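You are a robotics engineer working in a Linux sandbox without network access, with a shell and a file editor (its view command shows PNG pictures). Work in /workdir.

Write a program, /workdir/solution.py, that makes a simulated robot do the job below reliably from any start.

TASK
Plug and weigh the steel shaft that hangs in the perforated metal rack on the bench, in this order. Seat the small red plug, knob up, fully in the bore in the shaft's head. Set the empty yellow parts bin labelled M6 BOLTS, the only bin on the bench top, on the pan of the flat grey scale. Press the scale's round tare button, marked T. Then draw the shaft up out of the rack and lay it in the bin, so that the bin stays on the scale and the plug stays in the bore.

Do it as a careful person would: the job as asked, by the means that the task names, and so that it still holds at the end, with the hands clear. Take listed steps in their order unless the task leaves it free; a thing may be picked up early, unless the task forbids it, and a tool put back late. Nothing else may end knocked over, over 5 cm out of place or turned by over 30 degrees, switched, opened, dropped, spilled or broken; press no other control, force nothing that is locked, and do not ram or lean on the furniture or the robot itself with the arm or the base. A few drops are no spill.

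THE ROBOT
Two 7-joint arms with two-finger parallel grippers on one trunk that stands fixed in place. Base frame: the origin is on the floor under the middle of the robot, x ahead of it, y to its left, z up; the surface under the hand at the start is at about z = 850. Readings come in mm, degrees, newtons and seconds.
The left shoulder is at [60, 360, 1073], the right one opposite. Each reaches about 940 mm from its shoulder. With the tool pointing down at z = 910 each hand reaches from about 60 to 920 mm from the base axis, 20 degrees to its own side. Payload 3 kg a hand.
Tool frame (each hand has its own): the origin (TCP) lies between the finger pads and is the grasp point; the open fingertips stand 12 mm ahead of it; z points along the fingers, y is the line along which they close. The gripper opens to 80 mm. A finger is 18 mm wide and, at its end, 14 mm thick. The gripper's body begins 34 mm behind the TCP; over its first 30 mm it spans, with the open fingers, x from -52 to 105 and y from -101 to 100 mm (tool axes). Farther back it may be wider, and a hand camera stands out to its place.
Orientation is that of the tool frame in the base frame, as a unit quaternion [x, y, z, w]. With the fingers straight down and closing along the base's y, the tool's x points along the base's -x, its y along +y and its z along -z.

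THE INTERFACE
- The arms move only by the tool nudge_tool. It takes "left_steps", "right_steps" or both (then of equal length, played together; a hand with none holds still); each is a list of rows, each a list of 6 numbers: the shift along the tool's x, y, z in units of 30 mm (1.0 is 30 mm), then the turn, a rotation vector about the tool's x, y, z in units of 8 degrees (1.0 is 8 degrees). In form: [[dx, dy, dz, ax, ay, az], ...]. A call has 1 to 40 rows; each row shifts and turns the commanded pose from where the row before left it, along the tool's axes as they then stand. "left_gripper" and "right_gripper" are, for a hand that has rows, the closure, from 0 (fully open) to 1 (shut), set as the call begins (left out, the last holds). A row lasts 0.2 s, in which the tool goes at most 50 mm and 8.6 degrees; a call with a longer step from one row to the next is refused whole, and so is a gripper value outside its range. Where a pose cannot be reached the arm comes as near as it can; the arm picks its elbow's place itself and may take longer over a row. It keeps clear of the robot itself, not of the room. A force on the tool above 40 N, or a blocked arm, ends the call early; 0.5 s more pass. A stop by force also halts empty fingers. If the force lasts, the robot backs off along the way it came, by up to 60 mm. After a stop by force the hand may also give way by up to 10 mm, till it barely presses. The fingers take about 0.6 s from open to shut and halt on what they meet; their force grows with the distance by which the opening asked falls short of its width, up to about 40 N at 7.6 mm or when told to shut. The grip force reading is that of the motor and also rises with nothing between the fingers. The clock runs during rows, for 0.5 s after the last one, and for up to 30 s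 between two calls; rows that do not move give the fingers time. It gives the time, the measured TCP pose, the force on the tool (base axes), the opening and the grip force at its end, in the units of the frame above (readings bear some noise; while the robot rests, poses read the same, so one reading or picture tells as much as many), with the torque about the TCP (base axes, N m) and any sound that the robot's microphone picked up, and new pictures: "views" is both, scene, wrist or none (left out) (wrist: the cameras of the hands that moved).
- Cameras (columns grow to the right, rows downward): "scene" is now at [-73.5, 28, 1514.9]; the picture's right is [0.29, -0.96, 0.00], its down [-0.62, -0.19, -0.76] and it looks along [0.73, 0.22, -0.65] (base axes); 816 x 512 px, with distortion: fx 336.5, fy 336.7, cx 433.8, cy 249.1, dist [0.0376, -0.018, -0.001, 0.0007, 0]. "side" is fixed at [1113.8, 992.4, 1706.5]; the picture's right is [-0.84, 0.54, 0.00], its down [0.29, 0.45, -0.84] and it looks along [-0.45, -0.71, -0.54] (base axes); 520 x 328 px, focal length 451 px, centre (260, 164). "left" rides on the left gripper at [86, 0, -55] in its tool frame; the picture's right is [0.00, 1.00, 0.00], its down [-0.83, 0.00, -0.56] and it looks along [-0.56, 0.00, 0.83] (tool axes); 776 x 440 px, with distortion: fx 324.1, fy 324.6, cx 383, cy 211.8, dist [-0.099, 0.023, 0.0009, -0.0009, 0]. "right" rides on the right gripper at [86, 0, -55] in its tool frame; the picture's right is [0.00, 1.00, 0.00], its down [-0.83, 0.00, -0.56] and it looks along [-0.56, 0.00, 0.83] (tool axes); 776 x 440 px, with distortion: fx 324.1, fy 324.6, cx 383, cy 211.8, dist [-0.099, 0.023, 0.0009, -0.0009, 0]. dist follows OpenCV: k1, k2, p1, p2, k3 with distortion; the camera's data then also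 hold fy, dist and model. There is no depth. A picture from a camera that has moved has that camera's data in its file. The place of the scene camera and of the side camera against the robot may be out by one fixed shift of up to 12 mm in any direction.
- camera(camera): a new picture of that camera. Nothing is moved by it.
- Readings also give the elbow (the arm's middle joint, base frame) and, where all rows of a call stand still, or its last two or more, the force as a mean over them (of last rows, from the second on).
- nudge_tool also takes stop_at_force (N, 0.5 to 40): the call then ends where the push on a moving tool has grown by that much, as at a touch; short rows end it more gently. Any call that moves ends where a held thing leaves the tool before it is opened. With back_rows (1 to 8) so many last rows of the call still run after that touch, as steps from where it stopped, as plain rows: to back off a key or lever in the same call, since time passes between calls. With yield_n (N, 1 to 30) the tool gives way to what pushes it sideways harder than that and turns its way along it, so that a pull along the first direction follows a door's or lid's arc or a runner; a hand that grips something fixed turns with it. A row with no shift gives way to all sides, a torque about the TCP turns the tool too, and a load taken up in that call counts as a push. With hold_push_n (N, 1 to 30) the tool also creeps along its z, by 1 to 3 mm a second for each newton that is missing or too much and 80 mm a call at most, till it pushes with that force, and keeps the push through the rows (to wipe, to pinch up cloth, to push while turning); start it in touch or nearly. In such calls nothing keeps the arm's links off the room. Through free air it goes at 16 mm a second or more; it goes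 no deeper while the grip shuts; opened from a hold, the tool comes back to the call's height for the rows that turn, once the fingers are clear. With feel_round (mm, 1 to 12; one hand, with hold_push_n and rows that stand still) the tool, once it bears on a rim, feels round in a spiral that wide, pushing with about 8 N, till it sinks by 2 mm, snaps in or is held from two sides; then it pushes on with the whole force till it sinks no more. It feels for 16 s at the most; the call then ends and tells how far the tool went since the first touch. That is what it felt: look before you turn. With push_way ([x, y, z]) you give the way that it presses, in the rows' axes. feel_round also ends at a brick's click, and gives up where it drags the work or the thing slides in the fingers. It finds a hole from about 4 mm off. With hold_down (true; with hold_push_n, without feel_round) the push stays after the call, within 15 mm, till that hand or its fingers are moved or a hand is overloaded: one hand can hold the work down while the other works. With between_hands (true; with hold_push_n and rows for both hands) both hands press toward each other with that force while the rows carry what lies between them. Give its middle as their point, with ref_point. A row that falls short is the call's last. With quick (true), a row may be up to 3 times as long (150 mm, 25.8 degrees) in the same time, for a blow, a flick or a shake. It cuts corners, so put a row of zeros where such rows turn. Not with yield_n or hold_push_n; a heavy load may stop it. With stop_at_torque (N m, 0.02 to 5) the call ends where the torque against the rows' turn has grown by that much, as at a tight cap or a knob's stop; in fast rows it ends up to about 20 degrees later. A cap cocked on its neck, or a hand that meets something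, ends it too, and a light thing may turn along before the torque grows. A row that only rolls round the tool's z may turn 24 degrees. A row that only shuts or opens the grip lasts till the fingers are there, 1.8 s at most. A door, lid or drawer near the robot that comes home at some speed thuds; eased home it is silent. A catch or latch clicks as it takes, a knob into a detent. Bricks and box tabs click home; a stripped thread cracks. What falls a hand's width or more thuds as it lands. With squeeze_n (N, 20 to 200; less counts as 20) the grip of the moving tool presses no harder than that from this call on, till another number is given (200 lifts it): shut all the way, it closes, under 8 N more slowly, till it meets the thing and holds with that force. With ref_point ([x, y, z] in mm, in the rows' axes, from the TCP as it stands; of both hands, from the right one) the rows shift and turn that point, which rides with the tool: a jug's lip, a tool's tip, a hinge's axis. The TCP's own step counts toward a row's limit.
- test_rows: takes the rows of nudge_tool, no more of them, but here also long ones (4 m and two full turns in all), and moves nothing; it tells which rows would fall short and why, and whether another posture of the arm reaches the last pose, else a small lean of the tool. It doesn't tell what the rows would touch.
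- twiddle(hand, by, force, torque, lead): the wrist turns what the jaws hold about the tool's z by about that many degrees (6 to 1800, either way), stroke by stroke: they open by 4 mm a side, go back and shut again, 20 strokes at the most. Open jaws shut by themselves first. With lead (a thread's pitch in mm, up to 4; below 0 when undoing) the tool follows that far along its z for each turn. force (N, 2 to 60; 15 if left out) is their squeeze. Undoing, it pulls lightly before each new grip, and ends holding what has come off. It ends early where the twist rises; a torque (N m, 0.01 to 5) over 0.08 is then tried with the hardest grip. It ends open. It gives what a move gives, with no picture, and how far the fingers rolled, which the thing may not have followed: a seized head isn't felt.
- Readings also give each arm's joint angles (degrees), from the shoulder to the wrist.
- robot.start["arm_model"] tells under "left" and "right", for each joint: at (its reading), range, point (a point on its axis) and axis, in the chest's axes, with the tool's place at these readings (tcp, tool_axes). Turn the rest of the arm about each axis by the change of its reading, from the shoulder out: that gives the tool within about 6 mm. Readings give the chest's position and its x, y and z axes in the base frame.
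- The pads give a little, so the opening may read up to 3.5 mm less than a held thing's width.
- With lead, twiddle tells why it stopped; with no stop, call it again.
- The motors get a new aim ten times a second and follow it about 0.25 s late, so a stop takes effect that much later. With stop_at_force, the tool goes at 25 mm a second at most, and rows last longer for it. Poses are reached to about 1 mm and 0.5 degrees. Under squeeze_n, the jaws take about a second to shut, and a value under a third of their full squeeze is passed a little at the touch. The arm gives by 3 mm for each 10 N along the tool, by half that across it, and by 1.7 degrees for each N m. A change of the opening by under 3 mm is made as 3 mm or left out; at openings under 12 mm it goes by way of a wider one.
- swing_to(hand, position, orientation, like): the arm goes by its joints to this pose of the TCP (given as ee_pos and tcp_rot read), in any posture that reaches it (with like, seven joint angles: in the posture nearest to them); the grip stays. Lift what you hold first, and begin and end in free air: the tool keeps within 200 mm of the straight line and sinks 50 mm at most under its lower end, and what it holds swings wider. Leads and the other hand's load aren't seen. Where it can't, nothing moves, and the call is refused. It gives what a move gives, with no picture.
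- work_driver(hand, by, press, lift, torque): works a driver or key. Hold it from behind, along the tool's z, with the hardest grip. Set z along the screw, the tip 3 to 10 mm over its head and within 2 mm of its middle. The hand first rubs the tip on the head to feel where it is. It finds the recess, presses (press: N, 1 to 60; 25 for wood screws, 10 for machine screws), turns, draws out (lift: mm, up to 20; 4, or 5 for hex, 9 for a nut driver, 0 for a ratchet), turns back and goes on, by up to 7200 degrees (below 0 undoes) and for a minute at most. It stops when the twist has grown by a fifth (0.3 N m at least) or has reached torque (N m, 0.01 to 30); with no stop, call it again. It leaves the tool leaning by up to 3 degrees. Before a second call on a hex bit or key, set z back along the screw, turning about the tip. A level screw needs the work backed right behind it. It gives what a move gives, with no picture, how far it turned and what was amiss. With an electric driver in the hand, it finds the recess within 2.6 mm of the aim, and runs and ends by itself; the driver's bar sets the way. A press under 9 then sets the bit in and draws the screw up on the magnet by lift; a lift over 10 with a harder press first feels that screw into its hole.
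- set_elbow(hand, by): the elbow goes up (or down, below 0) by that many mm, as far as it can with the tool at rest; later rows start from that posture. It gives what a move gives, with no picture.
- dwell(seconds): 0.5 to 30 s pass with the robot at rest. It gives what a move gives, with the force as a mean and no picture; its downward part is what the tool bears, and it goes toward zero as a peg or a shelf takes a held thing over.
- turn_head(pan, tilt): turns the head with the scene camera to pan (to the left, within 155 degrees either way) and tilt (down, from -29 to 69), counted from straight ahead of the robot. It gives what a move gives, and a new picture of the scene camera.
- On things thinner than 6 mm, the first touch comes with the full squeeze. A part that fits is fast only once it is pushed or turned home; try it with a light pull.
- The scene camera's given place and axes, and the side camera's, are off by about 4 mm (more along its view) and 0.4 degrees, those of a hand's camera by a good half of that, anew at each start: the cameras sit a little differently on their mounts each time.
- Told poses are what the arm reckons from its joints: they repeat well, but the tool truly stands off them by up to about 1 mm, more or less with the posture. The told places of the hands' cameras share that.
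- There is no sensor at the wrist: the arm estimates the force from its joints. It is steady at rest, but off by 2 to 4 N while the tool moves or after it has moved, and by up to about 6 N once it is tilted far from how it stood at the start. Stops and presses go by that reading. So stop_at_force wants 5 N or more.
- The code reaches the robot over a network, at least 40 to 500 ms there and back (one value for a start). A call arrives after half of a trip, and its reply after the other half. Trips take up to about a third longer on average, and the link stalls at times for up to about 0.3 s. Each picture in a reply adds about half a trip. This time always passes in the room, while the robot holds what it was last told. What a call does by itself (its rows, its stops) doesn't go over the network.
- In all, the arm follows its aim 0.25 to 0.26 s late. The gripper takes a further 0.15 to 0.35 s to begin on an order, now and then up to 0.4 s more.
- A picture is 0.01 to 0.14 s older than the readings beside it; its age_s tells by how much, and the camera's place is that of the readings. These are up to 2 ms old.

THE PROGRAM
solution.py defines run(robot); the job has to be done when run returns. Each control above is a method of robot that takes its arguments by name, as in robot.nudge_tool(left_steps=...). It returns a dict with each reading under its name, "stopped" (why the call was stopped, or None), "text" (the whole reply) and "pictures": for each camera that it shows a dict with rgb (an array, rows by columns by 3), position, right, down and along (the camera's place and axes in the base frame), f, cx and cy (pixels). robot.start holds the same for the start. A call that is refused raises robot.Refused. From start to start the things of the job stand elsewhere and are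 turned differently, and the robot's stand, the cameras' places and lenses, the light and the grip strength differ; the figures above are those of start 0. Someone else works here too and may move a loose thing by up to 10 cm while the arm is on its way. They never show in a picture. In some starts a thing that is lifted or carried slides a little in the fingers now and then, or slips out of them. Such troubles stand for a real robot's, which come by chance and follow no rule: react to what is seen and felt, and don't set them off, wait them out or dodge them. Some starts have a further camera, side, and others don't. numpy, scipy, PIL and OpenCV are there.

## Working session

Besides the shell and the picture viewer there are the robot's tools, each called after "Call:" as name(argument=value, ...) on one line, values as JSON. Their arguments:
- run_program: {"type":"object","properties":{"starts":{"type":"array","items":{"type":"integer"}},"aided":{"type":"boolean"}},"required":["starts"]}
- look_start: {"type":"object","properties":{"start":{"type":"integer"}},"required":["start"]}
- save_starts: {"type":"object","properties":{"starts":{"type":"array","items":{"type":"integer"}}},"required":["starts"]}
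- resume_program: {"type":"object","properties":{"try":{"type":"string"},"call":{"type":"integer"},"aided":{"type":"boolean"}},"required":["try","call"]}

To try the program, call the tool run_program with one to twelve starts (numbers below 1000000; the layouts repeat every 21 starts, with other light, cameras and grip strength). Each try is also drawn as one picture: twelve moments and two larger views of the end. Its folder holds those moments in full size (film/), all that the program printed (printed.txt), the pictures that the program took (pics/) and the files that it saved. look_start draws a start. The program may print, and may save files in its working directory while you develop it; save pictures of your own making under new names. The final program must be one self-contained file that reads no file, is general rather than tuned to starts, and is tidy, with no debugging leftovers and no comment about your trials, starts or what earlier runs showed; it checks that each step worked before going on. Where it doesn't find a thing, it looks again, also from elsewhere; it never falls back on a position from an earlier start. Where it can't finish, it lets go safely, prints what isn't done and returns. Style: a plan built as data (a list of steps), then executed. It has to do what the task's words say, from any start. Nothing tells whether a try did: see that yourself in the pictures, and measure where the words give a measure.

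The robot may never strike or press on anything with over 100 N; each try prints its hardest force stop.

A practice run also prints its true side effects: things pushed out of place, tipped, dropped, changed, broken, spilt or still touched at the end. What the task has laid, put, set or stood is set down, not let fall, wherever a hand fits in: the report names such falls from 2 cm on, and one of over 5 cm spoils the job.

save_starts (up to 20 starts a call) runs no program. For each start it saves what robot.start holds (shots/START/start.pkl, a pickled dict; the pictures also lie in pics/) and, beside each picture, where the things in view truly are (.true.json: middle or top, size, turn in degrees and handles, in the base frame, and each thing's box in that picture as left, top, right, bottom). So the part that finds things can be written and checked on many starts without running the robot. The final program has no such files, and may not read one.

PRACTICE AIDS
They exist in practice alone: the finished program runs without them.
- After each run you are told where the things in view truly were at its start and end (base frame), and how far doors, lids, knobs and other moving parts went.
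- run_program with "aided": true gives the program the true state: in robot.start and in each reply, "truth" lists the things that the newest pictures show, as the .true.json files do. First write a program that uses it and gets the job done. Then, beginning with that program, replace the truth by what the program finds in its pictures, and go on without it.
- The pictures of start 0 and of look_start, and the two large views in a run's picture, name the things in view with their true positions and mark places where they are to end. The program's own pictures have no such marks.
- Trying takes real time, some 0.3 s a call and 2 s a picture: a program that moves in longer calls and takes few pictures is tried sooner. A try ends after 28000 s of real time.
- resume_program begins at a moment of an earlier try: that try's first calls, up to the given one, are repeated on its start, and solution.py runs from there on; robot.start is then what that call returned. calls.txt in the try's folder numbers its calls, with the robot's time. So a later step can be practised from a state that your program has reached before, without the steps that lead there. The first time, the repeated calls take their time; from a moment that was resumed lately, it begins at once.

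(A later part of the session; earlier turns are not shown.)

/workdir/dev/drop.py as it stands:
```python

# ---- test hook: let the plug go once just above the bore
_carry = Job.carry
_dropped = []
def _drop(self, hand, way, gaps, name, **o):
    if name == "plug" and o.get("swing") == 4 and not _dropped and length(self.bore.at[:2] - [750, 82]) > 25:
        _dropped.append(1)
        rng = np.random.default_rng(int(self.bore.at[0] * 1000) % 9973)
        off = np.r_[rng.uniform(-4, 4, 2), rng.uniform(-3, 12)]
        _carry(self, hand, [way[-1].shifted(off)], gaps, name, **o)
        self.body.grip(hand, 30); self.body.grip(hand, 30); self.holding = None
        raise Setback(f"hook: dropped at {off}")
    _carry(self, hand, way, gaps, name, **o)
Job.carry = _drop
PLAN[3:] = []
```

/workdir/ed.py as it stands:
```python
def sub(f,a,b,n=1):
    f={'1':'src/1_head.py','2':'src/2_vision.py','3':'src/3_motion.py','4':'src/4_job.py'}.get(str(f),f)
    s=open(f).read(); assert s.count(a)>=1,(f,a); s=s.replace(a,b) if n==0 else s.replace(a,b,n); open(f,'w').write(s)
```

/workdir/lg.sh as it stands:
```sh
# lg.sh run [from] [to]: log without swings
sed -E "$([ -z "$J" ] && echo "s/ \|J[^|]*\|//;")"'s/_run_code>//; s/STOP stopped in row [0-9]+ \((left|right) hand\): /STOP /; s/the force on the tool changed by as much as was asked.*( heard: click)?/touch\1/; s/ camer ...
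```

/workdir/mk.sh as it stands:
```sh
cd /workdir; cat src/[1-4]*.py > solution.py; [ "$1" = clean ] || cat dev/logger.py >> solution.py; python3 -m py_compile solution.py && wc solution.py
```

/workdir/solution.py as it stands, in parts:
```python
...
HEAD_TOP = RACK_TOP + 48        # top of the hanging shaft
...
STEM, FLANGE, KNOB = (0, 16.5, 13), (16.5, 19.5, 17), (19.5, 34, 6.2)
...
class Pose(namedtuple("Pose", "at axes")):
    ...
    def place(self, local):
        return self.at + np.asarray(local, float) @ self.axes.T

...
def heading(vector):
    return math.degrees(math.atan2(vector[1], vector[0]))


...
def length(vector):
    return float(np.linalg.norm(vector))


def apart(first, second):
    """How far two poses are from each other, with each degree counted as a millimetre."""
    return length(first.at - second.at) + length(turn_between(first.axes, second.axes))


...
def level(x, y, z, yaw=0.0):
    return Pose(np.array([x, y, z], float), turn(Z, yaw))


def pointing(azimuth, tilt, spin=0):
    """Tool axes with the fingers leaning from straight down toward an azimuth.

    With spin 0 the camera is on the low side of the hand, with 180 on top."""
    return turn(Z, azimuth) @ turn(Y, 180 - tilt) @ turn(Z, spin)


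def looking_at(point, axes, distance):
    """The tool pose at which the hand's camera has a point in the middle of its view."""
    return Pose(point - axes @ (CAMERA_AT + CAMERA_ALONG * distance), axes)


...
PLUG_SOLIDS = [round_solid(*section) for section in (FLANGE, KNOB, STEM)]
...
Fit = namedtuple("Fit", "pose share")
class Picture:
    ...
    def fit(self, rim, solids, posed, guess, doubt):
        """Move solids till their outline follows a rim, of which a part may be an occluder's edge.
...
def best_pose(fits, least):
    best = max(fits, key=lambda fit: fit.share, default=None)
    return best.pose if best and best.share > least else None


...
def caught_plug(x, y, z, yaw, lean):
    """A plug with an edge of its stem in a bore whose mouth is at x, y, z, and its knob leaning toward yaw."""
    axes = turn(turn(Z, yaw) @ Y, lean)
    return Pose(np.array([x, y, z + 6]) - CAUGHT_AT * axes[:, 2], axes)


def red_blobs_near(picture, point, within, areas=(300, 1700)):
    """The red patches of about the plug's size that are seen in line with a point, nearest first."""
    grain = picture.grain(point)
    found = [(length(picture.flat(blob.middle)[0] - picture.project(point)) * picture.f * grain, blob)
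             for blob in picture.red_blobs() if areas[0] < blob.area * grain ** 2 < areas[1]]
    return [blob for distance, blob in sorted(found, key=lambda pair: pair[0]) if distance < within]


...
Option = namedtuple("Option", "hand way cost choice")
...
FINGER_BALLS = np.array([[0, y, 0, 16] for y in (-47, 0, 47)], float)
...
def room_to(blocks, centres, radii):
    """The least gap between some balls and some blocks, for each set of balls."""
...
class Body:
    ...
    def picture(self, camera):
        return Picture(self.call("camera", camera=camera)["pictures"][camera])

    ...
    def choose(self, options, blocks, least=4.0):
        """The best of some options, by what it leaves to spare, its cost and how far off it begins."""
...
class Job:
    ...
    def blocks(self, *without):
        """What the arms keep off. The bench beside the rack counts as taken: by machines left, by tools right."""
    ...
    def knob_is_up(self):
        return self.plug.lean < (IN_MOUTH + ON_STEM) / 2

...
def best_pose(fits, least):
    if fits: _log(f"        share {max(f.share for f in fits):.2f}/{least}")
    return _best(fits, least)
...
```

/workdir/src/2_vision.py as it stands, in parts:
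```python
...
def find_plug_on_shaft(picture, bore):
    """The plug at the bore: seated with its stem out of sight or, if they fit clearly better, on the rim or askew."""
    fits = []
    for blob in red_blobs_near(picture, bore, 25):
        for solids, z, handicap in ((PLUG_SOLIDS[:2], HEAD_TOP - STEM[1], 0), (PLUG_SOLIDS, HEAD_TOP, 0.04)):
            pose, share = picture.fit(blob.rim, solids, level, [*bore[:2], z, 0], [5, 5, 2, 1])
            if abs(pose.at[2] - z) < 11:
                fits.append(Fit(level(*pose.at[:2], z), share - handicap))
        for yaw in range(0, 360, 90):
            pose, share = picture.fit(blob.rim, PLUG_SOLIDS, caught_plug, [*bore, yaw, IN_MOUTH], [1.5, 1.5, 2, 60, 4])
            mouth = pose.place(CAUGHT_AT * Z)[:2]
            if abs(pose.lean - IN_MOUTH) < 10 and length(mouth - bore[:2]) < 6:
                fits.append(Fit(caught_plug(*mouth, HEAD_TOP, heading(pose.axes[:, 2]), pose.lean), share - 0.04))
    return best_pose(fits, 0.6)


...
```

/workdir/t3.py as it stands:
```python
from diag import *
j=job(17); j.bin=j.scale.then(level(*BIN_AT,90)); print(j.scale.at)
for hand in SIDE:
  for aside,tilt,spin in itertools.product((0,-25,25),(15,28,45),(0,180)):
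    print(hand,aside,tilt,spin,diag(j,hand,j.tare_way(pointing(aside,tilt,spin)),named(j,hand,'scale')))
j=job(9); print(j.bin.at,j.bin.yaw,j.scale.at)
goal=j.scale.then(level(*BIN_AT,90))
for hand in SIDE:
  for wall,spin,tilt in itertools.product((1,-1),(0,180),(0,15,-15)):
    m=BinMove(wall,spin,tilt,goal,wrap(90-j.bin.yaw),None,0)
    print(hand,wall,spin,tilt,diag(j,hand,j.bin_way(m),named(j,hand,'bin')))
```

```bash
cd /workdir && sh lg.sh 038_start6 28 100 | grep -v "share"; echo ======; sh lg.sh 038_start8 30 110 | grep -v share
```

```text
 28 t=49 seat_plug>insert_plug>rise l [ 804.6  183.3 1116.3] F[-2.4 -1.   0.7] g11.0
 29 t=49 seat_plug>insert_plug>picture 'left'}
      find_held_plug -> [ 807.5  183.7 1080.1] yaw -13.4 lean 0.9 (0.1s)
 30 t=51 _drop>carry>move l [ 805.5  183.  1085.4] F[-0.7 -0.3  0.4] g11.0
 31 t=53 insert_plug>_drop>grip l [ 805.4  182.9 1085.4] F[-0.6 -0.3  0.5] g30.0
 32 t=54 insert_plug>_drop>grip l [ 805.4  182.9 1085.4] F[-0.8 -0.5  0.5] g30.0
!!! seat the plug in the shaft's bore: hook: dropped at [ 1.9 -3.1 -0.9]
 33 t=56 attempt>make_safe>rise l [ 805.1  182.5 1097.5] F[-0.9 -1.2 -0.7] g30.0
 36 t=63 views>overview>head_picture turn_head {'pan': 11.0, 'tilt': 31.1}
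 38 t=66 close_up>inspect>picture 'left'}
      find_plug_on_shaft -> [ 791.3  173.4 1021.5] yaw 0.0 (0.4s)
      choose(168) -> ('left', 17, 'hold=-180/150@[ 0.   0.  35.9] pick=36 goal=bore put=-13 lean=0 steep=1 slant=0') (0.7s)
 40 t=74 sight_bore>begin>can_follow test ok
 41 t=76 approach_plug>sight_bore>move l [ 804.2  183.2 1088. ] F[-0.6  0.1  0.9] g79.5
 42 t=76 approach_plug>sight_bore>picture 'left'}
      find_bore -> None (0.0s)
 43 t=78 approach_plug>sight_bore>rise l [ 803.7  182.4 1158.6] F[-2.5  0.5 -1.3] g79.5
 45 t=80 hover_over_plug>begin>can_follow test ok
 46 t=81 approach_plug>hover_over_plug>move l [ 791.1  173.3 1091.4] F[-2.7  0.7 -0.6] g49.5
 47 t=81 approach_plug>hover_over_plug>picture 'left'}
      find_plug_on_shaft -> [ 788.7  175.6 1021.5] yaw 0.0 (0.4s)
 48 t=83 approach_plug>hover_over_plug>move l [ 788.5  175.  1091.5] F[-0.6 -1.   0.1] g49.5
 49 t=83 approach_plug>hover_over_plug>picture 'left'}
      find_plug_on_shaft -> [ 788.7  175.8 1021.5] yaw 0.0 (0.4s)
 50 t=84 seat_plug>take_plug>move l [ 789.3  176.5 1083.2] F[-1.8 -3.7  0. ] g49.5
 51 t=86 seat_plug>take_plug>feel l [ 788.4  175.5 1056.6] F[-1.8 -0.7  0.5] g49.5
 52 t=88 take_plug>grasp>grip l [ 788.4  175.4 1057. ] F[-1.3 -1.2  0.7] g32.5
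!!! seat the plug in the shaft's bore: the plug is not held right
 53 t=89 attempt>make_safe l [ 788.4  175.4 1057. ] F[-1.3 -1.1  0.8] g32.5
 54 t=90 make_safe>settle>feel l [ 788.3  174.9 1056.8] F[-1.4 -1.5  6. ] g32.5
 55 t=92 make_safe>release>grip l [ 788.2  174.8 1056.9] F[-0.9 -1.3 -0.8] g57.5
 56 t=94 attempt>make_safe>rise l [ 788.2  175.4 1093.3] F[-2.7 -1.3 -0.6] g57.5
 58 t=95 close_up>inspect>picture 'left'}
      find_plug_on_shaft -> [ 790.1  176.5 1021.5] yaw 0.0 (0.4s)
      choose(168) -> ('left', 21, 'hold=-180/150@[ 0.   0.  35.9] pick=11 goal=bore put=-13 lean=0 steep=1 slant=0') (0.6s)
 60 t=99 sight_bore>begin>can_follow test ok
 61 t=100 approach_plug>sight_bore>move l [ 803.8  183.6 1087.5] F[-1.3 -1.1  0. ] g79.5
 62 t=100 approach_plug>sight_bore>picture 'left'}
      find_bore -> None (0.0s)
 63 t=102 approach_plug>sight_bore>rise l [ 804.2  183.2 1157.5] F[-2.4 -0.4 -0.3] g79.5
 65 t=103 hover_over_plug>begin>can_follow test ok
 66 t=104 approach_plug>hover_over_plug>move l [ 790.4  176.6 1090.4] F[-1.2 -0.6  0.4] g49.5
 67 t=104 approach_plug>hover_over_plug>picture 'left'}
      find_plug_on_shaft -> [ 787.9  175.8 1021.5] yaw 0.0 (0.3s)
 68 t=106 seat_plug>take_plug>move l [ 787.7  176.4 1083.4] F[-1.5 -0.8 -0.3] g49.5
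 69 t=107 seat_plug>take_plug>move l [ 787.9  175.6 1082.4] F[-1.1 -0.6  1.1] g49.5
 70 t=109 seat_plug>take_plug>feel l [ 787.7  175.5 1057.3] F[ 0.  -0.9  0.5] g49.5
 71 t=111 take_plug>grasp>grip l [ 787.9  175.5 1057.5] F[-0.8 -1.2 -0.4] g32.5
!!! seat the plug in the shaft's bore: the plug is not held right
 72 t=112 attempt>make_safe l [ 787.8  175.5 1057.4] F[-0.8 -1.2 -0.5] g32.5
 73 t=113 make_safe>settle>feel l [ 787.8  175.3 1057.1] F[-1.1 -0.6  3.7] g32.5
 74 t=116 make_safe>release>grip l [ 787.8  175.3 1057.1] F[-1.  -1.3 -0.1] g57.5
 75 t=117 attempt>make_safe>rise l [ 787.7  175.9 1094.8] F[-1.3 -2.5 -0.8] g57.5
 77 t=118 close_up>inspect>picture 'left'}
      find_plug_on_shaft -> [ 790.8  176.9 1021.5] yaw 0.0 (0.4s)
      choose(168) -> ('left', 21, 'hold=-180/150@[ 0.   0.  35.9] pick=-14 goal=bore put=-13 lean=0 steep=1 slant=0') (0.7s)
 79 t=122 sight_bore>begin>can_follow test ok
 80 t=123 approach_plug>sight_bore>move l [ 804.2  183.  1087.6] F[ 0.3  1.7 -0.9] g79.5
 81 t=123 approach_plug>sight_bore>picture 'left'}
      find_bore -> None (0.0s)
 82 t=124 approach_plug>sight_bore>rise l [ 804.2  183.4 1157.6] F[-1.6 -0.3 -0.3] g79.5
 84 t=125 hover_over_plug>begin>can_follow test ok
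 85 t=126 approach_plug>hover_over_plug>move l [ 791.3  177.1 1092.1] F[-1.9 -0.6 -0.6] g49.5
 86 t=126 approach_plug>hover_over_plug>picture 'left'}
      find_plug_on_shaft -> [ 788.4  176.6 1021.5] yaw 0.0 (0.4s)
 87 t=128 seat_plug>take_plug>move l [ 787.4  176.3 1082.9] F[ 0.7 -0.3  0.6] g49.5
 88 t=130 seat_plug>take_plug>feel l [ 788.6  176.6 1056.6] F[-2.   0.4 -1.1] g49.5
 89 t=132 take_plug>grasp>grip l [ 788.9  176.7 1057.1] F[-1.3  1.3  0.5] g32.5
!!! seat the plug in the shaft's bore: the plug is not held right
 90 t=133 attempt>make_safe l [ 788.9  176.7 1057.1] F[-1.4  1.4  0.5] g32.5
 91 t=134 make_safe>settle>feel l [ 788.8  176.6 1057.1] F[-1.8  1.5  5.6] g32.5
 92 t=136 make_safe>release>grip l [ 788.7  176.5 1057.1] F[-1.1  1.2  0. ] g57.5
 93 t=138 attempt>make_safe>rise l [ 789.3  177.1 1094.1] F[-1.7 -0.7 -1.8] g57.5
 95 t=139 close_up>inspect>picture 'left'}
      find_plug_on_shaft -> [ 790.9  178.2 1021.5] yaw 0.0 (0.3s)
      choose(168) -> ('left', 20, 'hold=-180/135@[ 0.   0.  35.8] pick=-14 goal=bore put=-13 lean=0 steep=1 slant=0') (0.6s)
 97 t=142 sight_bore>begin>can_follow test ok
 98 t=143 approach_plug>sight_bore>move l [ 804.5  183.3 1086.5] F[-1.6  0.5 -1. ] g79.5
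 99 t=143 approach_plug>sight_bore>picture 'left'}
      find_bore -> None (0.0s)
100 t=145 approach_plug>sight_bore>rise l [ 805.1  183.1 1156.6] F[-0.9 -0.8 -2.3] g79.5
======
 30 t=52 seat_plug>insert_plug>rise l [ 801.3  281.3 1116.8] F[ 0.8 -1.9  0.3] g10.8
 31 t=52 seat_plug>insert_plug>picture 'left'}
      find_held_plug -> [ 801.8  282.7 1080.9] yaw -6.1 lean 0.5 (0.1s)
 32 t=54 _drop>carry>move l [ 796.1  282.2 1087.2] F[ 3.5 -2.2 -0.7] g10.8
 33 t=56 insert_plug>_drop>grip l [ 796.   282.1 1087.3] F[ 3.5 -2.5 -0.4] g29.8
 34 t=58 insert_plug>_drop>grip l [ 796.   282.1 1087.3] F[ 3.5 -2.3 -0.3] g29.8
!!! seat the plug in the shaft's bore: hook: dropped at [-3.8 -2.7  1.4]
 35 t=59 attempt>make_safe>rise l [ 796.   282.1 1098. ] F[ 2.5 -1.4  0. ] g29.8
 38 t=66 views>overview>head_picture turn_head {'pan': -3.4, 'tilt': 48.8}
 40 t=70 close_up>inspect>picture 'left'}
      find_plug_on_shaft -> [ 794.5  284.1 1036.7] yaw -4.1 lean 39.4 (0.3s)
      choose(156) -> ('left', 16, 'hold=-180/135@[ 0.   0.  35.8] pick=-6 goal=bore put=-6 lean=0 steep=1 slant=0') (0.4s)
 42 t=74 sight_bore>begin>can_follow test ok
 43 t=76 approach_plug>sight_bore>move l [ 799.4  283.4 1087.7] F[ 1.7 -2.9  0.3] g79.8
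 44 t=76 approach_plug>sight_bore>picture 'left'}
      find_bore -> None (0.0s)
 45 t=77 approach_plug>sight_bore>rise l [ 799.4  283.3 1157.8] F[3.3 0.4 0.4] g79.8
 47 t=80 hover_over_plug>begin>can_follow test ok
 48 t=81 approach_plug>hover_over_plug>move l [ 815.2  277.4 1098.7] F[ 1.4 -1.2 -0.9] g49.8
 49 t=81 approach_plug>hover_over_plug>picture 'left'}
      find_plug_on_shaft -> [ 799.3  285.6 1036.2] yaw -5.2 lean 35.0 (0.3s)
 50 t=83 approach_plug>hover_over_plug>move l [ 816.3  273.4 1098.9] F[ 0.1 -1.2  0.7] g49.8
 51 t=83 approach_plug>hover_over_plug>picture 'left'}
      find_plug_on_shaft -> [ 802.3  286.3 1036. ] yaw -4.6 lean 32.4 (0.3s)
 52 t=85 approach_plug>hover_over_plug>move l [ 813.2  270.5 1101.1] F[ 0.8 -1.   0. ] g49.8
 53 t=85 approach_plug>hover_over_plug>picture 'left'}
      find_plug_on_shaft -> [ 796.1  280.6 1036.7] yaw -2.5 lean 40.1 (0.4s)
 54 t=87 seat_plug>approach_plug>rise l [ 812.9  270.1 1166.3] F[ 0.1 -2.9 -0.7] g49.8
      choose(144) -> ('left', 3, 'hold=-180/135@[ 0.   0.  35.8] pick=-6 goal=bore put=-6 lean=0 steep=1 slant=0') (0.4s)
 56 t=89 sight_bore>begin>can_follow test ok
 57 t=90 approach_plug>sight_bore>move l [ 800.1  282.9 1086.8] F[ 1.4 -3.2  2.3] g79.8
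 58 t=90 approach_plug>sight_bore>picture 'left'}
      find_bore -> None (0.0s)
 59 t=92 approach_plug>sight_bore>rise l [ 800.7  282.9 1157.1] F[ 3.6 -0.5 -0.6] g79.8
 61 t=95 hover_over_plug>begin>can_follow test ok
 62 t=96 approach_plug>hover_over_plug>move l [ 818.7  277.3 1098.8] F[ 0.1 -1.  -1.7] g49.8
 63 t=96 approach_plug>hover_over_plug>picture 'left'}
      find_plug_on_shaft -> [ 798.   286.1 1036.5] yaw -5.8 lean 37.8 (0.3s)
 64 t=98 approach_plug>hover_over_plug>move l [ 816.6  273.3 1099.5] F[ 0.1  0.1 -0.6] g49.8
 65 t=98 approach_plug>hover_over_plug>picture 'left'}
      find_plug_on_shaft -> [ 802.3  286.8 1036.1] yaw -5.3 lean 34.2 (0.3s)
 66 t=100 approach_plug>hover_over_plug>move l [ 813.6  270.5 1099.2] F[ 2.3 -1.7  0.5] g49.8
 67 t=100 approach_plug>hover_over_plug>picture 'left'}
      find_plug_on_shaft -> [ 795.9  280.5 1036.9] yaw -2.9 lean 42.0 (0.3s)
 68 t=102 seat_plug>approach_plug>rise l [ 813.8  270.6 1164.7] F[-0.6 -0.9  0.9] g49.8
!!! seat the plug in the shaft's bore: the plug is not where it was
 70 t=104 close_up>inspect>picture 'left'}
      find_plug_on_shaft -> [ 795.5  284.7 1036.8] yaw -4.5 lean 40.8 (0.3s)
      choose(140) -> ('left', 2, 'hold=-180/135@[ 0.   0.  35.8] pick=-6 goal=bore put=-6 lean=0 steep=1 slant=0') (0.3s)
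 72 t=106 sight_bore>begin>can_follow test ok
 73 t=108 approach_plug>sight_bore>move l [ 800.3  282.4 1087.7] F[ 2.  -1.2 -0.8] g79.8
 74 t=108 approach_plug>sight_bore>picture 'left'}
      find_bore -> None (0.0s)
 75 t=109 approach_plug>sight_bore>rise l [ 800.2  282.5 1157.9] F[ 2.7 -2.5  0.7] g79.8
 77 t=112 hover_over_plug>begin>can_follow test ok
 78 t=113 approach_plug>hover_over_plug>move l [ 817.4  277.3 1097.4] F[2.5 0.  0.1] g49.8
 79 t=113 approach_plug>hover_over_plug>picture 'left'}
      find_plug_on_shaft -> [ 799.1  286.1 1036.4] yaw -6.2 lean 37.2 (0.3s)
 80 t=115 approach_plug>hover_over_plug>move l [ 816.3  271.8 1099.9] F[ 1.6  0.3 -0.5] g49.8
 81 t=115 approach_plug>hover_over_plug>picture 'left'}
      find_plug_on_shaft -> [ 802.8  287.1 1036.2] yaw -5.1 lean 34.7 (0.3s)
 82 t=117 approach_plug>hover_over_plug>move l [ 813.1  269.3 1099.1] F[ 0.5 -0.7  2.1] g49.8
 83 t=117 approach_plug>hover_over_plug>picture 'left'}
      find_plug_on_shaft -> [ 795.7  280.8 1036.8] yaw -3.5 lean 40.8 (0.4s)
 84 t=119 seat_plug>approach_plug>rise l [ 813.1  269.8 1165.2] F[ 1.8 -1.9  1.5] g49.8
      choose(140) -> None (0.1s)
      choose(268) -> None (0.3s)
!!! seat the plug in the shaft's bore: no arm can take the plug
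 86 t=121 close_up>inspect>picture 'left'}
      find_plug_on_shaft -> [ 795.3  284.8 1036.8] yaw -4.4 lean 40.7 (0.3s)
      choose(140) -> ('left', -3, 'hold=-180/135@[ 0.   0.  35.8] pick=-6 goal=bore put=-6 lean=0 steep=1 slant=0') (0.3s)
 88 t=123 sight_bore>begin>can_follow test ok
 89 t=125 approach_plug>sight_bore>move l [ 799.5  283.6 1087.7] F[ 3.6 -1.5  1. ] g79.8
 90 t=125 approach_plug>sight_bore>picture 'left'}
      find_bore -> None (0.0s)
 91 t=127 approach_plug>sight_bore>rise l [ 799.9  283.6 1157. ] F[ 1.7 -1.9  0.4] g79.8
 93 t=129 hover_over_plug>begin>can_follow test ok
 94 t=131 approach_plug>hover_over_plug>move l [ 817.3  277.7 1098. ] F[ 0.4  0.  -0.8] g49.8
 95 t=131 approach_plug>hover_over_plug>picture 'left'}
      find_plug_on_shaft -> [ 798.9  286.2 1036.4] yaw -6.2 lean 37.3 (0.2s)
 96 t=132 approach_plug>hover_over_plug>move l [ 816.3  272.1 1099.4] F[-0.6 -0.7  0.5] g49.8
 97 t=132 approach_plug>hover_over_plug>picture 'left'}
      find_plug_on_shaft -> [ 796.1  280.9 1037.1] yaw -2.3 lean 43.8 (0.3s)
 98 t=134 seat_plug>approach_plug>rise l [ 815.3  272.9 1165.9] F[ 1.2 -0.7  1. ] g49.8
      choose(124) -> None (0.1s)
      choose(208) -> None (0.2s)
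!!! seat the plug in the shaft's bore: no arm can take the plug
100 t=137 close_up>inspect>picture 'left'}
      find_plug_on_shaft -> [ 796.   284.5 1036.8] yaw -4.4 lean 40.6 (0.3s)
      choose(140) -> ('left', -9, 'hold=-180/135@[ 0.   0.  35.8] pick=-6 goal=bore put=-6 lean=0 steep=1 slant=0') (0.3s)
102 t=140 sight_bore>begin>can_follow test ok
103 t=141 approach_plug>sight_bore>move l [ 799.5  283.  1087. ] F[ 2.3 -2.5  0.6] g79.8
104 t=141 approach_plug>sight_bore>picture 'left'}
      find_bore -> None (0.0s)
105 t=143 approach_plug>sight_bore>rise l [ 799.8  283.1 1157.5] F[ 0.6 -1.3  1.3] g79.8
107 t=145 hover_over_plug>begin>can_follow test ok
108 t=147 approach_plug>hover_over_plug>move l [ 817.6  276.6 1098.2] F[ 0.8 -0.7 -0.8] g49.8
109 t=147 approach_plug>hover_over_plug>picture 'left'}
      find_plug_on_shaft -> [ 799.1  286.3 1036.5] yaw -6.2 lean 37.4 (0.3s)
110 t=148 approach_plug>hover_over_plug>move l [ 816.3  272.5 1099.5] F[-0.3 -0.2 -0.3] g49.8
```

```bash
cd /workdir && sh lg.sh 038_start2 30 150 | grep -v -E "share|travel>" | cut -c1-150 | head -130
```

```text
 30 t=51 seat_plug>insert_plug>picture 'right'}
      find_held_plug -> [ 655.2  232.8 1081.9] yaw 44.8 lean 0.9 (0.1s)
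 31 t=53 _drop>carry>move r [ 659.4  234.7 1094.3] F[-1.  -0.5  1.4] g10.9
 32 t=55 insert_plug>_drop>grip r [ 659.3  234.8 1094.2] F[-0.8 -0.4  1.3] g30.0 heard: thud
 33 t=57 insert_plug>_drop>grip r [ 659.3  234.8 1094.2] F[-1.  -0.6  1.5] g30.0
!!! seat the plug in the shaft's bore: hook: dropped at [3.7 3.9 8.1]
 36 t=64 views>overview>head_picture turn_head {'pan': 7.4, 'tilt': 50.4}
 39 t=68 close_up>inspect>picture 'left'}
      find_loose_plug -> None (0.1s)
 43 t=74 close_up>inspect>picture 'left'}
      find_loose_plug -> None (0.1s)
 45 t=78 search>views>picture 'left'}
 47 t=81 close_up>inspect>picture 'left'}
      find_plug_on_shaft -> None (0.1s)
      find_loose_plug -> None (0.6s)
 51 t=88 search>views>picture 'right'}
 54 t=93 search>views>picture 'left'}
 57 t=98 close_up>inspect>picture 'left'}
      find_plug_on_shaft -> None (0.1s)
      find_loose_plug -> [638.9 332.5 862.6] yaw 125.2 lean 76.0 (0.7s)
      choose(448) -> None (0.5s)
      choose(448) -> None (0.5s)
      choose(0) -> None (0.0s)
      choose(448) -> None (0.5s)
      choose(0) -> None (0.0s)
      choose(624) -> None (0.7s)
!!! seat the plug in the shaft's bore: no arm can take the plug
 58 t=103 attempt>make_safe>rise l [ 668.9  326.5 1098.4] F[ 0.6 -0.7  1.7] g80.0
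 60 t=105 close_up>inspect>picture 'left'}
      find_plug_on_shaft -> None (0.1s)
      find_loose_plug -> None (0.1s)
 63 t=111 views>overview>head_picture turn_head {'pan': 7.4, 'tilt': 50.4}
 67 t=119 close_up>inspect>picture 'right'}
      find_loose_plug -> None (0.1s)
 72 t=128 close_up>inspect>picture 'left'}
      find_loose_plug -> None (0.6s)
 74 t=133 search>views>picture 'left'}
 76 t=136 close_up>inspect>picture 'left'}
      find_plug_on_shaft -> None (0.1s)
      find_loose_plug -> None (0.1s)
 80 t=144 search>views>picture 'right'}
 83 t=150 search>views>picture 'left'}
!!! seat the plug in the shaft's bore: stopped (right hand): the force on the tool passed its limit at 40 N (the readings are from after the stop); th
 87 t=160 attempt>make_safe>rise r [ 631.   236.6 1097.8] F[ 1.5  0.7 -0.1] g30.0
 90 t=167 views>overview>head_picture turn_head {'pan': 7.4, 'tilt': 50.4}
 94 t=173 close_up>inspect>picture 'right'}
      find_loose_plug -> None (0.1s)
 99 t=181 close_up>inspect>picture 'left'}
      find_loose_plug -> None (0.5s)
101 t=184 search>views>picture 'left'}
!!! seat the plug in the shaft's bore: stopped (right hand): the force on the tool passed its limit at 40 N (the readings are from after the stop); th
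105 t=194 attempt>make_safe>rise r [ 624.4  250.  1095.8] F[ 1.6 -0.4 -0.5] g30.0
108 t=199 views>overview>head_picture turn_head {'pan': 7.4, 'tilt': 50.4}
111 t=203 close_up>inspect>picture 'left'}
      find_loose_plug -> None (0.1s)
115 t=209 close_up>inspect>picture 'left'}
      find_loose_plug -> None (0.1s)
117 t=212 search>views>picture 'left'}
119 t=215 close_up>inspect>picture 'left'}
      find_plug_on_shaft -> None (0.1s)
      find_loose_plug -> None (0.5s)
123 t=223 search>views>picture 'right'}
126 t=229 search>views>picture 'left'}
129 t=234 close_up>inspect>picture 'left'}
      find_plug_on_shaft -> None (0.1s)
      find_loose_plug -> None (0.6s)
133 t=242 search>views>picture 'right'}
136 t=248 search>views>picture 'left'}
139 t=252 close_up>inspect>picture 'left'}
      find_plug_on_shaft -> None (0.1s)
      find_loose_plug -> None (0.1s)
143 t=260 search>views>picture 'right'}
145 t=264 views>overview>head_picture turn_head {'pan': -27.6, 'tilt': 50.4}
148 t=270 close_up>inspect>picture 'left'}
      find_loose_plug -> None (0.1s)
```

```bash
cd /workdir && grep -E -B4 "passed its limit" runs/038_start2/log.txt | grep -v -E "share|find_|!!!" | cut -c1-150 | head -50
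```

```text
 82 t=150 travel>travel>swing l [ 270.4  609.4 1218.1] F[ 0.5  0.5 -0.1] g80.0 dJ2
 83 t=150 search>views>picture camera {'camera': 'left'}
 84 t=153 travel>travel>swing l [ 270.5  359.3 1681.9] F[ 0.7 -0.8 -4.7] g80.0 dJ0
 85 t=156 travel>swing>swing r [ 702.1 -166.6 1452. ] F[2.5 2.2 2.2] g30.0 dJ4
 86 t=158 travel>travel>swing r [ 629.9  234.8 1056.9] F[ 2.7 -0.7  2.4] g30.0 dJ7 STOP stopped (right hand): the force on the tool passed its limit a
--
100 t=184 travel>travel>swing l [ 385.6  359.3 1218.3] F[ 0.8 -0.8  0.8] g80.0 dJ0
101 t=184 search>views>picture camera {'camera': 'left'}
102 t=187 travel>travel>swing l [ 269.9  359.6 1681.2] F[ 1.  -0.2 -5. ] g80.0 dJ0
103 t=189 travel>swing>swing r [ 702.9 -154.8 1452. ] F[2.8 1.3 0.4] g30.0 dJ7
104 t=192 travel>travel>swing r [ 622.9  251.5 1058.5] F[3.2 1.7 6.8] g29.6 dJ7 STOP stopped (right hand): the force on the tool passed its limit at 4
--
266 t=498 travel>travel>swing l [ 386.1  359.8 1218.2] F[ 0.7 -0.5 -0.2] g80.0 dJ0
267 t=498 search>views>picture camera {'camera': 'left'}
268 t=502 travel>travel>swing l [ 577.1  305.6 1001.2] F[ 1.6  0.2 -1.6] g80.0 dJ4 STOP stopped (left hand): the force on the tool passed its limit at
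--
299 t=561 search>views>picture camera {'camera': 'right'}
300 t=564 travel>travel>swing r [ 269.4 -360.1 1681.3] F[ 2.1  0.2 -1. ] g30.0 dJ0
301 t=567 travel>travel>swing l [ 268.7  610.1 1217.3] F[ 1.1  0.8 -0.7] g80.0 dJ1
302 t=567 search>views>picture camera {'camera': 'left'}
303 t=572 travel>travel>swing l [ 596.4  354.6 1007.7] F[ 1.   0.8 -2.9] g80.0 dJ22 STOP stopped (left hand): the force on the tool passed its limit a
--
317 t=600 travel>travel>swing l [ 385.9  359.2 1217.9] F[ 1.5 -0.2  0.7] g80.0 dJ0
318 t=600 search>views>picture camera {'camera': 'left'}
319 t=603 travel>travel>swing l [ 270.8  359.9 1681.1] F[ 1.2  0.  -4.6] g80.0 dJ0
320 t=606 travel>swing>swing r [ 703.1 -158.2 1453.4] F[2.2 0.5 0.3] g30.0 dJ7
321 t=608 travel>travel>swing r [ 620.3  252.2 1057.9] F[ 0.9 -0.8  7. ] g29.6 dJ7 STOP stopped (right hand): the force on the tool passed its limit a
--
430 t=825 travel>travel>swing l [ 269.8  609.3 1218.3] F[0.9 1.3 0.2] g80.0 dJ2
431 t=825 search>views>picture camera {'camera': 'left'}
432 t=828 travel>travel>swing l [ 270.3  359.9 1680.9] F[ 1.6 -0.8 -3.5] g80.0 dJ0
433 t=831 travel>swing>swing r [ 702.9 -165.8 1450.8] F[ 1.9 -0.4  0. ] g30.0 dJ6
434 t=833 travel>travel>swing r [ 629.   235.6 1057.3] F[ 3.  -2.3  5.8] g29.6 dJ8 STOP stopped (right hand): the force on the tool passed its limit a
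```

```bash
cd /workdir && cat > /tmp/e.py <<'E'
from ed import sub
sub(2,'''        for solids, z, handicap in ((PLUG_SOLIDS[:2], HEAD_TOP - STEM[1], 0), (PLUG_SOLIDS, HEAD_TOP, 0.04)):
            pose, share = picture.fit(blob.rim, solids, level, [*bore[:2], z, 0], [5, 5, 2, 1])
            if abs(pose.at[2] - z) < 11:
                fits.append(Fit(level(*pose.at[:2], z), share - handicap))
        for yaw in range(0, 360, 90):
''','''        pose, share = picture.fit(blob.rim, PLUG_SOLIDS[:2], level, [*seat, 0], [5, 5, 2, 1])
        if abs(pose.at[2] - seat[2]) < 11 and length((pose.at - seat)[:2]) < 8:
            fits.append(Fit(level(*pose.at[:2], seat[2]), share + 0.04))
        pose, share = picture.fit(blob.rim, PLUG_SOLIDS, level, [*bore, 0], [5, 5, 2, 1])
        if abs(pose.at[2] - bore[2]) < 11:
            fits.append(Fit(level(*pose.at[:2], bore[2]), share))
        for yaw in range(0, 360, 90):
''')
sub(2,'''    fits = []
    for blob in red_blobs_near(picture, bore, 25):
''','''    seat, fits = bore - STEM[1] * Z, []
    for blob in red_blobs_near(picture, bore, 25):
''')
sub(2,'''fits.append(Fit(caught_plug(*mouth, HEAD_TOP, heading(pose.axes[:, 2]), pose.lean), share - 0.04))
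    return best_pose(fits, 0.6)''','''fits.append(Fit(caught_plug(*mouth, bore[2], heading(pose.axes[:, 2]), pose.lean), share))
    return best_pose(fits, 0.64)''')
sub(4,'''            if apart(self.plug, known) < 2.5:
                return True''','''            askew = self.knob_is_up() and self.plug.lean > 1        # seen end on, its lean shows only roughly
            if apart(self.plug, known) < (20 if askew else 2.5):
                return True''')
sub(4,'''        options = []
        for hand, spin, lean in itertools.product(hands, (0, 180), (10, 25)):''','''        options, blocks = [], self.blocks()
        for hand, spin, lean in itertools.product(hands, (0, 180), (10, 25)):''')
sub(4,'''                axes = pointing(ahead + aside, lean + (34 if spin else -34), spin)
                options.append(Option(hand, [looking_at(point, axes, distance)], abs(aside) / 100 + lean / 20, None))
        route = self.body.choose(options, self.blocks())
''','''                pose = looking_at(point, pointing(ahead + aside, lean + (34 if spin else -34), spin), distance)
                if room_to(blocks, pose.place(FINGER_BALLS[:, :3]), FINGER_BALLS[:, 3]) > 4:
                    options.append(Option(hand, [pose], abs(aside) / 100 + lean / 20, None))
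        route = self.body.choose(options, blocks)
''')
E
PYTHONPATH=. python3 /tmp/e.py; python3 /tmp/t3.py all; sh mk.sh && cat dev/drop.py >> solution.py; sh lg.sh 038_start3 30 140 | grep -E "find_|!!!|choose|grip" | cut -c1-150
```

```text
40
 1600  9626 80068 solution.py
 31 t=63 insert_plug>_drop>grip l [ 701.4  286.4 1087.5] F[1.3 0.  1.6] g30.1
 32 t=64 insert_plug>_drop>grip l [ 701.4  286.4 1087.5] F[1.3 0.  1.6] g30.1
!!! seat the plug in the shaft's bore: hook: dropped at [-0.   1.5  4.4]
      find_plug_on_shaft -> [ 700.6  277.7 1036.4] yaw -6.3 lean 36.7 (0.4s)
      choose(168) -> ('left', 19, 'hold=-180/150@[ 0.   0.  35.9] pick=73 goal=bore put=-7 lean=0 steep=1 slant=0') (0.5s)
      find_bore -> None (0.0s)
      find_plug_on_shaft -> [ 703.5  283.1 1036.9] yaw -7.9 lean 41.6 (0.3s)
      find_plug_on_shaft -> None (0.3s)
      find_loose_plug -> [ 688.1  302.  1063.3] yaw -61.9 lean 126.5 (0.9s)
      choose(224) -> ('left', 18, 'hold=0/87@[-6.   0.  17.6] pick=0 goal=spot put=-152 lean=76 steep=1 slant=0') (0.7s)
      find_plug_on_shaft -> [ 702.8  279.7 1036.5] yaw -6.6 lean 37.6 (0.3s)
!!! seat the plug in the shaft's bore: the plug is not where it was
      find_plug_on_shaft -> [ 701.6  280.5 1036. ] yaw -4.7 lean 32.1 (0.3s)
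      choose(168) -> ('left', 19, 'hold=-180/150@[ 0.   0.  35.9] pick=43 goal=bore put=-7 lean=0 steep=1 slant=0') (0.5s)
      find_bore -> None (0.0s)
      find_plug_on_shaft -> [ 703.3  281.1 1036.4] yaw -6.3 lean 36.6 (0.3s)
      find_plug_on_shaft -> [ 703.1  281.2 1036.7] yaw -7.4 lean 39.6 (0.4s)
      find_plug_on_shaft -> None (0.3s)
      find_loose_plug -> [ 695.9  300.4 1063.3] yaw -86.6 lean 126.5 (0.8s)
      choose(224) -> ('left', 19, 'hold=0/87@[-6.   0.  17.6] pick=0 goal=spot put=-177 lean=76 steep=1 slant=0') (0.8s)
      find_plug_on_shaft -> [ 703.   279.4 1036.2] yaw -5.5 lean 34.4 (0.2s)
!!! seat the plug in the shaft's bore: the plug is not where it was
      find_plug_on_shaft -> [ 701.5  280.5 1035.9] yaw -4.7 lean 32.0 (0.2s)
      choose(168) -> ('left', 19, 'hold=-180/150@[ 0.   0.  35.9] pick=43 goal=bore put=-7 lean=0 steep=1 slant=0') (0.5s)
      find_bore -> None (0.0s)
      find_plug_on_shaft -> [ 703.4  281.  1036.3] yaw -6.2 lean 36.3 (0.3s)
      find_plug_on_shaft -> [ 703.3  281.1 1036.8] yaw -7.8 lean 40.3 (0.3s)
      find_plug_on_shaft -> None (0.3s)
      find_loose_plug -> [ 695.7  300.3 1063.3] yaw -85.2 lean 126.5 (0.6s)
      choose(224) -> ('left', 19, 'hold=0/98@[-5.9  0.  18.8] pick=0 goal=spot put=-175 lean=76 steep=1 slant=0') (0.7s)
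      find_plug_on_shaft -> [ 702.9  279.1 1036.1] yaw -5.1 lean 33.4 (0.3s)
!!! seat the plug in the shaft's bore: the plug is not where it was
      find_plug_on_shaft -> [ 701.7  280.3 1036. ] yaw -4.9 lean 32.5 (0.2s)
      choose(168) -> ('left', 19, 'hold=-180/150@[ 0.   0.  35.9] pick=43 goal=bore put=-7 lean=0 steep=1 slant=0') (0.5s)
      find_bore -> None (0.0s)
      find_plug_on_shaft -> [ 703.5  281.1 1036.4] yaw -6.3 lean 36.7 (0.3s)
      find_plug_on_shaft -> [ 703.2  280.9 1036.8] yaw -7.8 lean 40.5 (0.3s)
      find_plug_on_shaft -> [ 704.   280.9 1036.9] yaw -8.5 lean 42.1 (0.3s)
116 t=201 take_plug>grasp>grip l [ 688.5  299.  1063.9] F[ 2.4 -1.3  3.2] g11.0
      find_held_plug -> [ 700.6  281.8 1082.3] yaw -6.7 lean 1.6 (0.1s)
125 t=221 seat_plug>release>grip l [ 704.2  283.6 1056.9] F[0.3 0.8 0.5] g49.9
      find_plug_on_shaft -> [ 702.6  281.  1021.5] yaw 0.0 (0.3s)
!!! Done.
```

```bash
cd /workdir && sed -i 's/abs(pose.lean - IN_MOUTH) < 10 and/abs(pose.lean - IN_MOUTH) < 15 and/' src/2_vision.py && python3 /tmp/t3.py all; sh mk.sh && cat dev/drop.py >> solution.py
```

```text
035_start70 072_left.png 220 -> (array([ -0.8,  -0.2, -16.5]), 0, 0) [(1.0, 0, 1022), (0.97, 22, 1035)]
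40
 1600  9626 80068 solution.py
```

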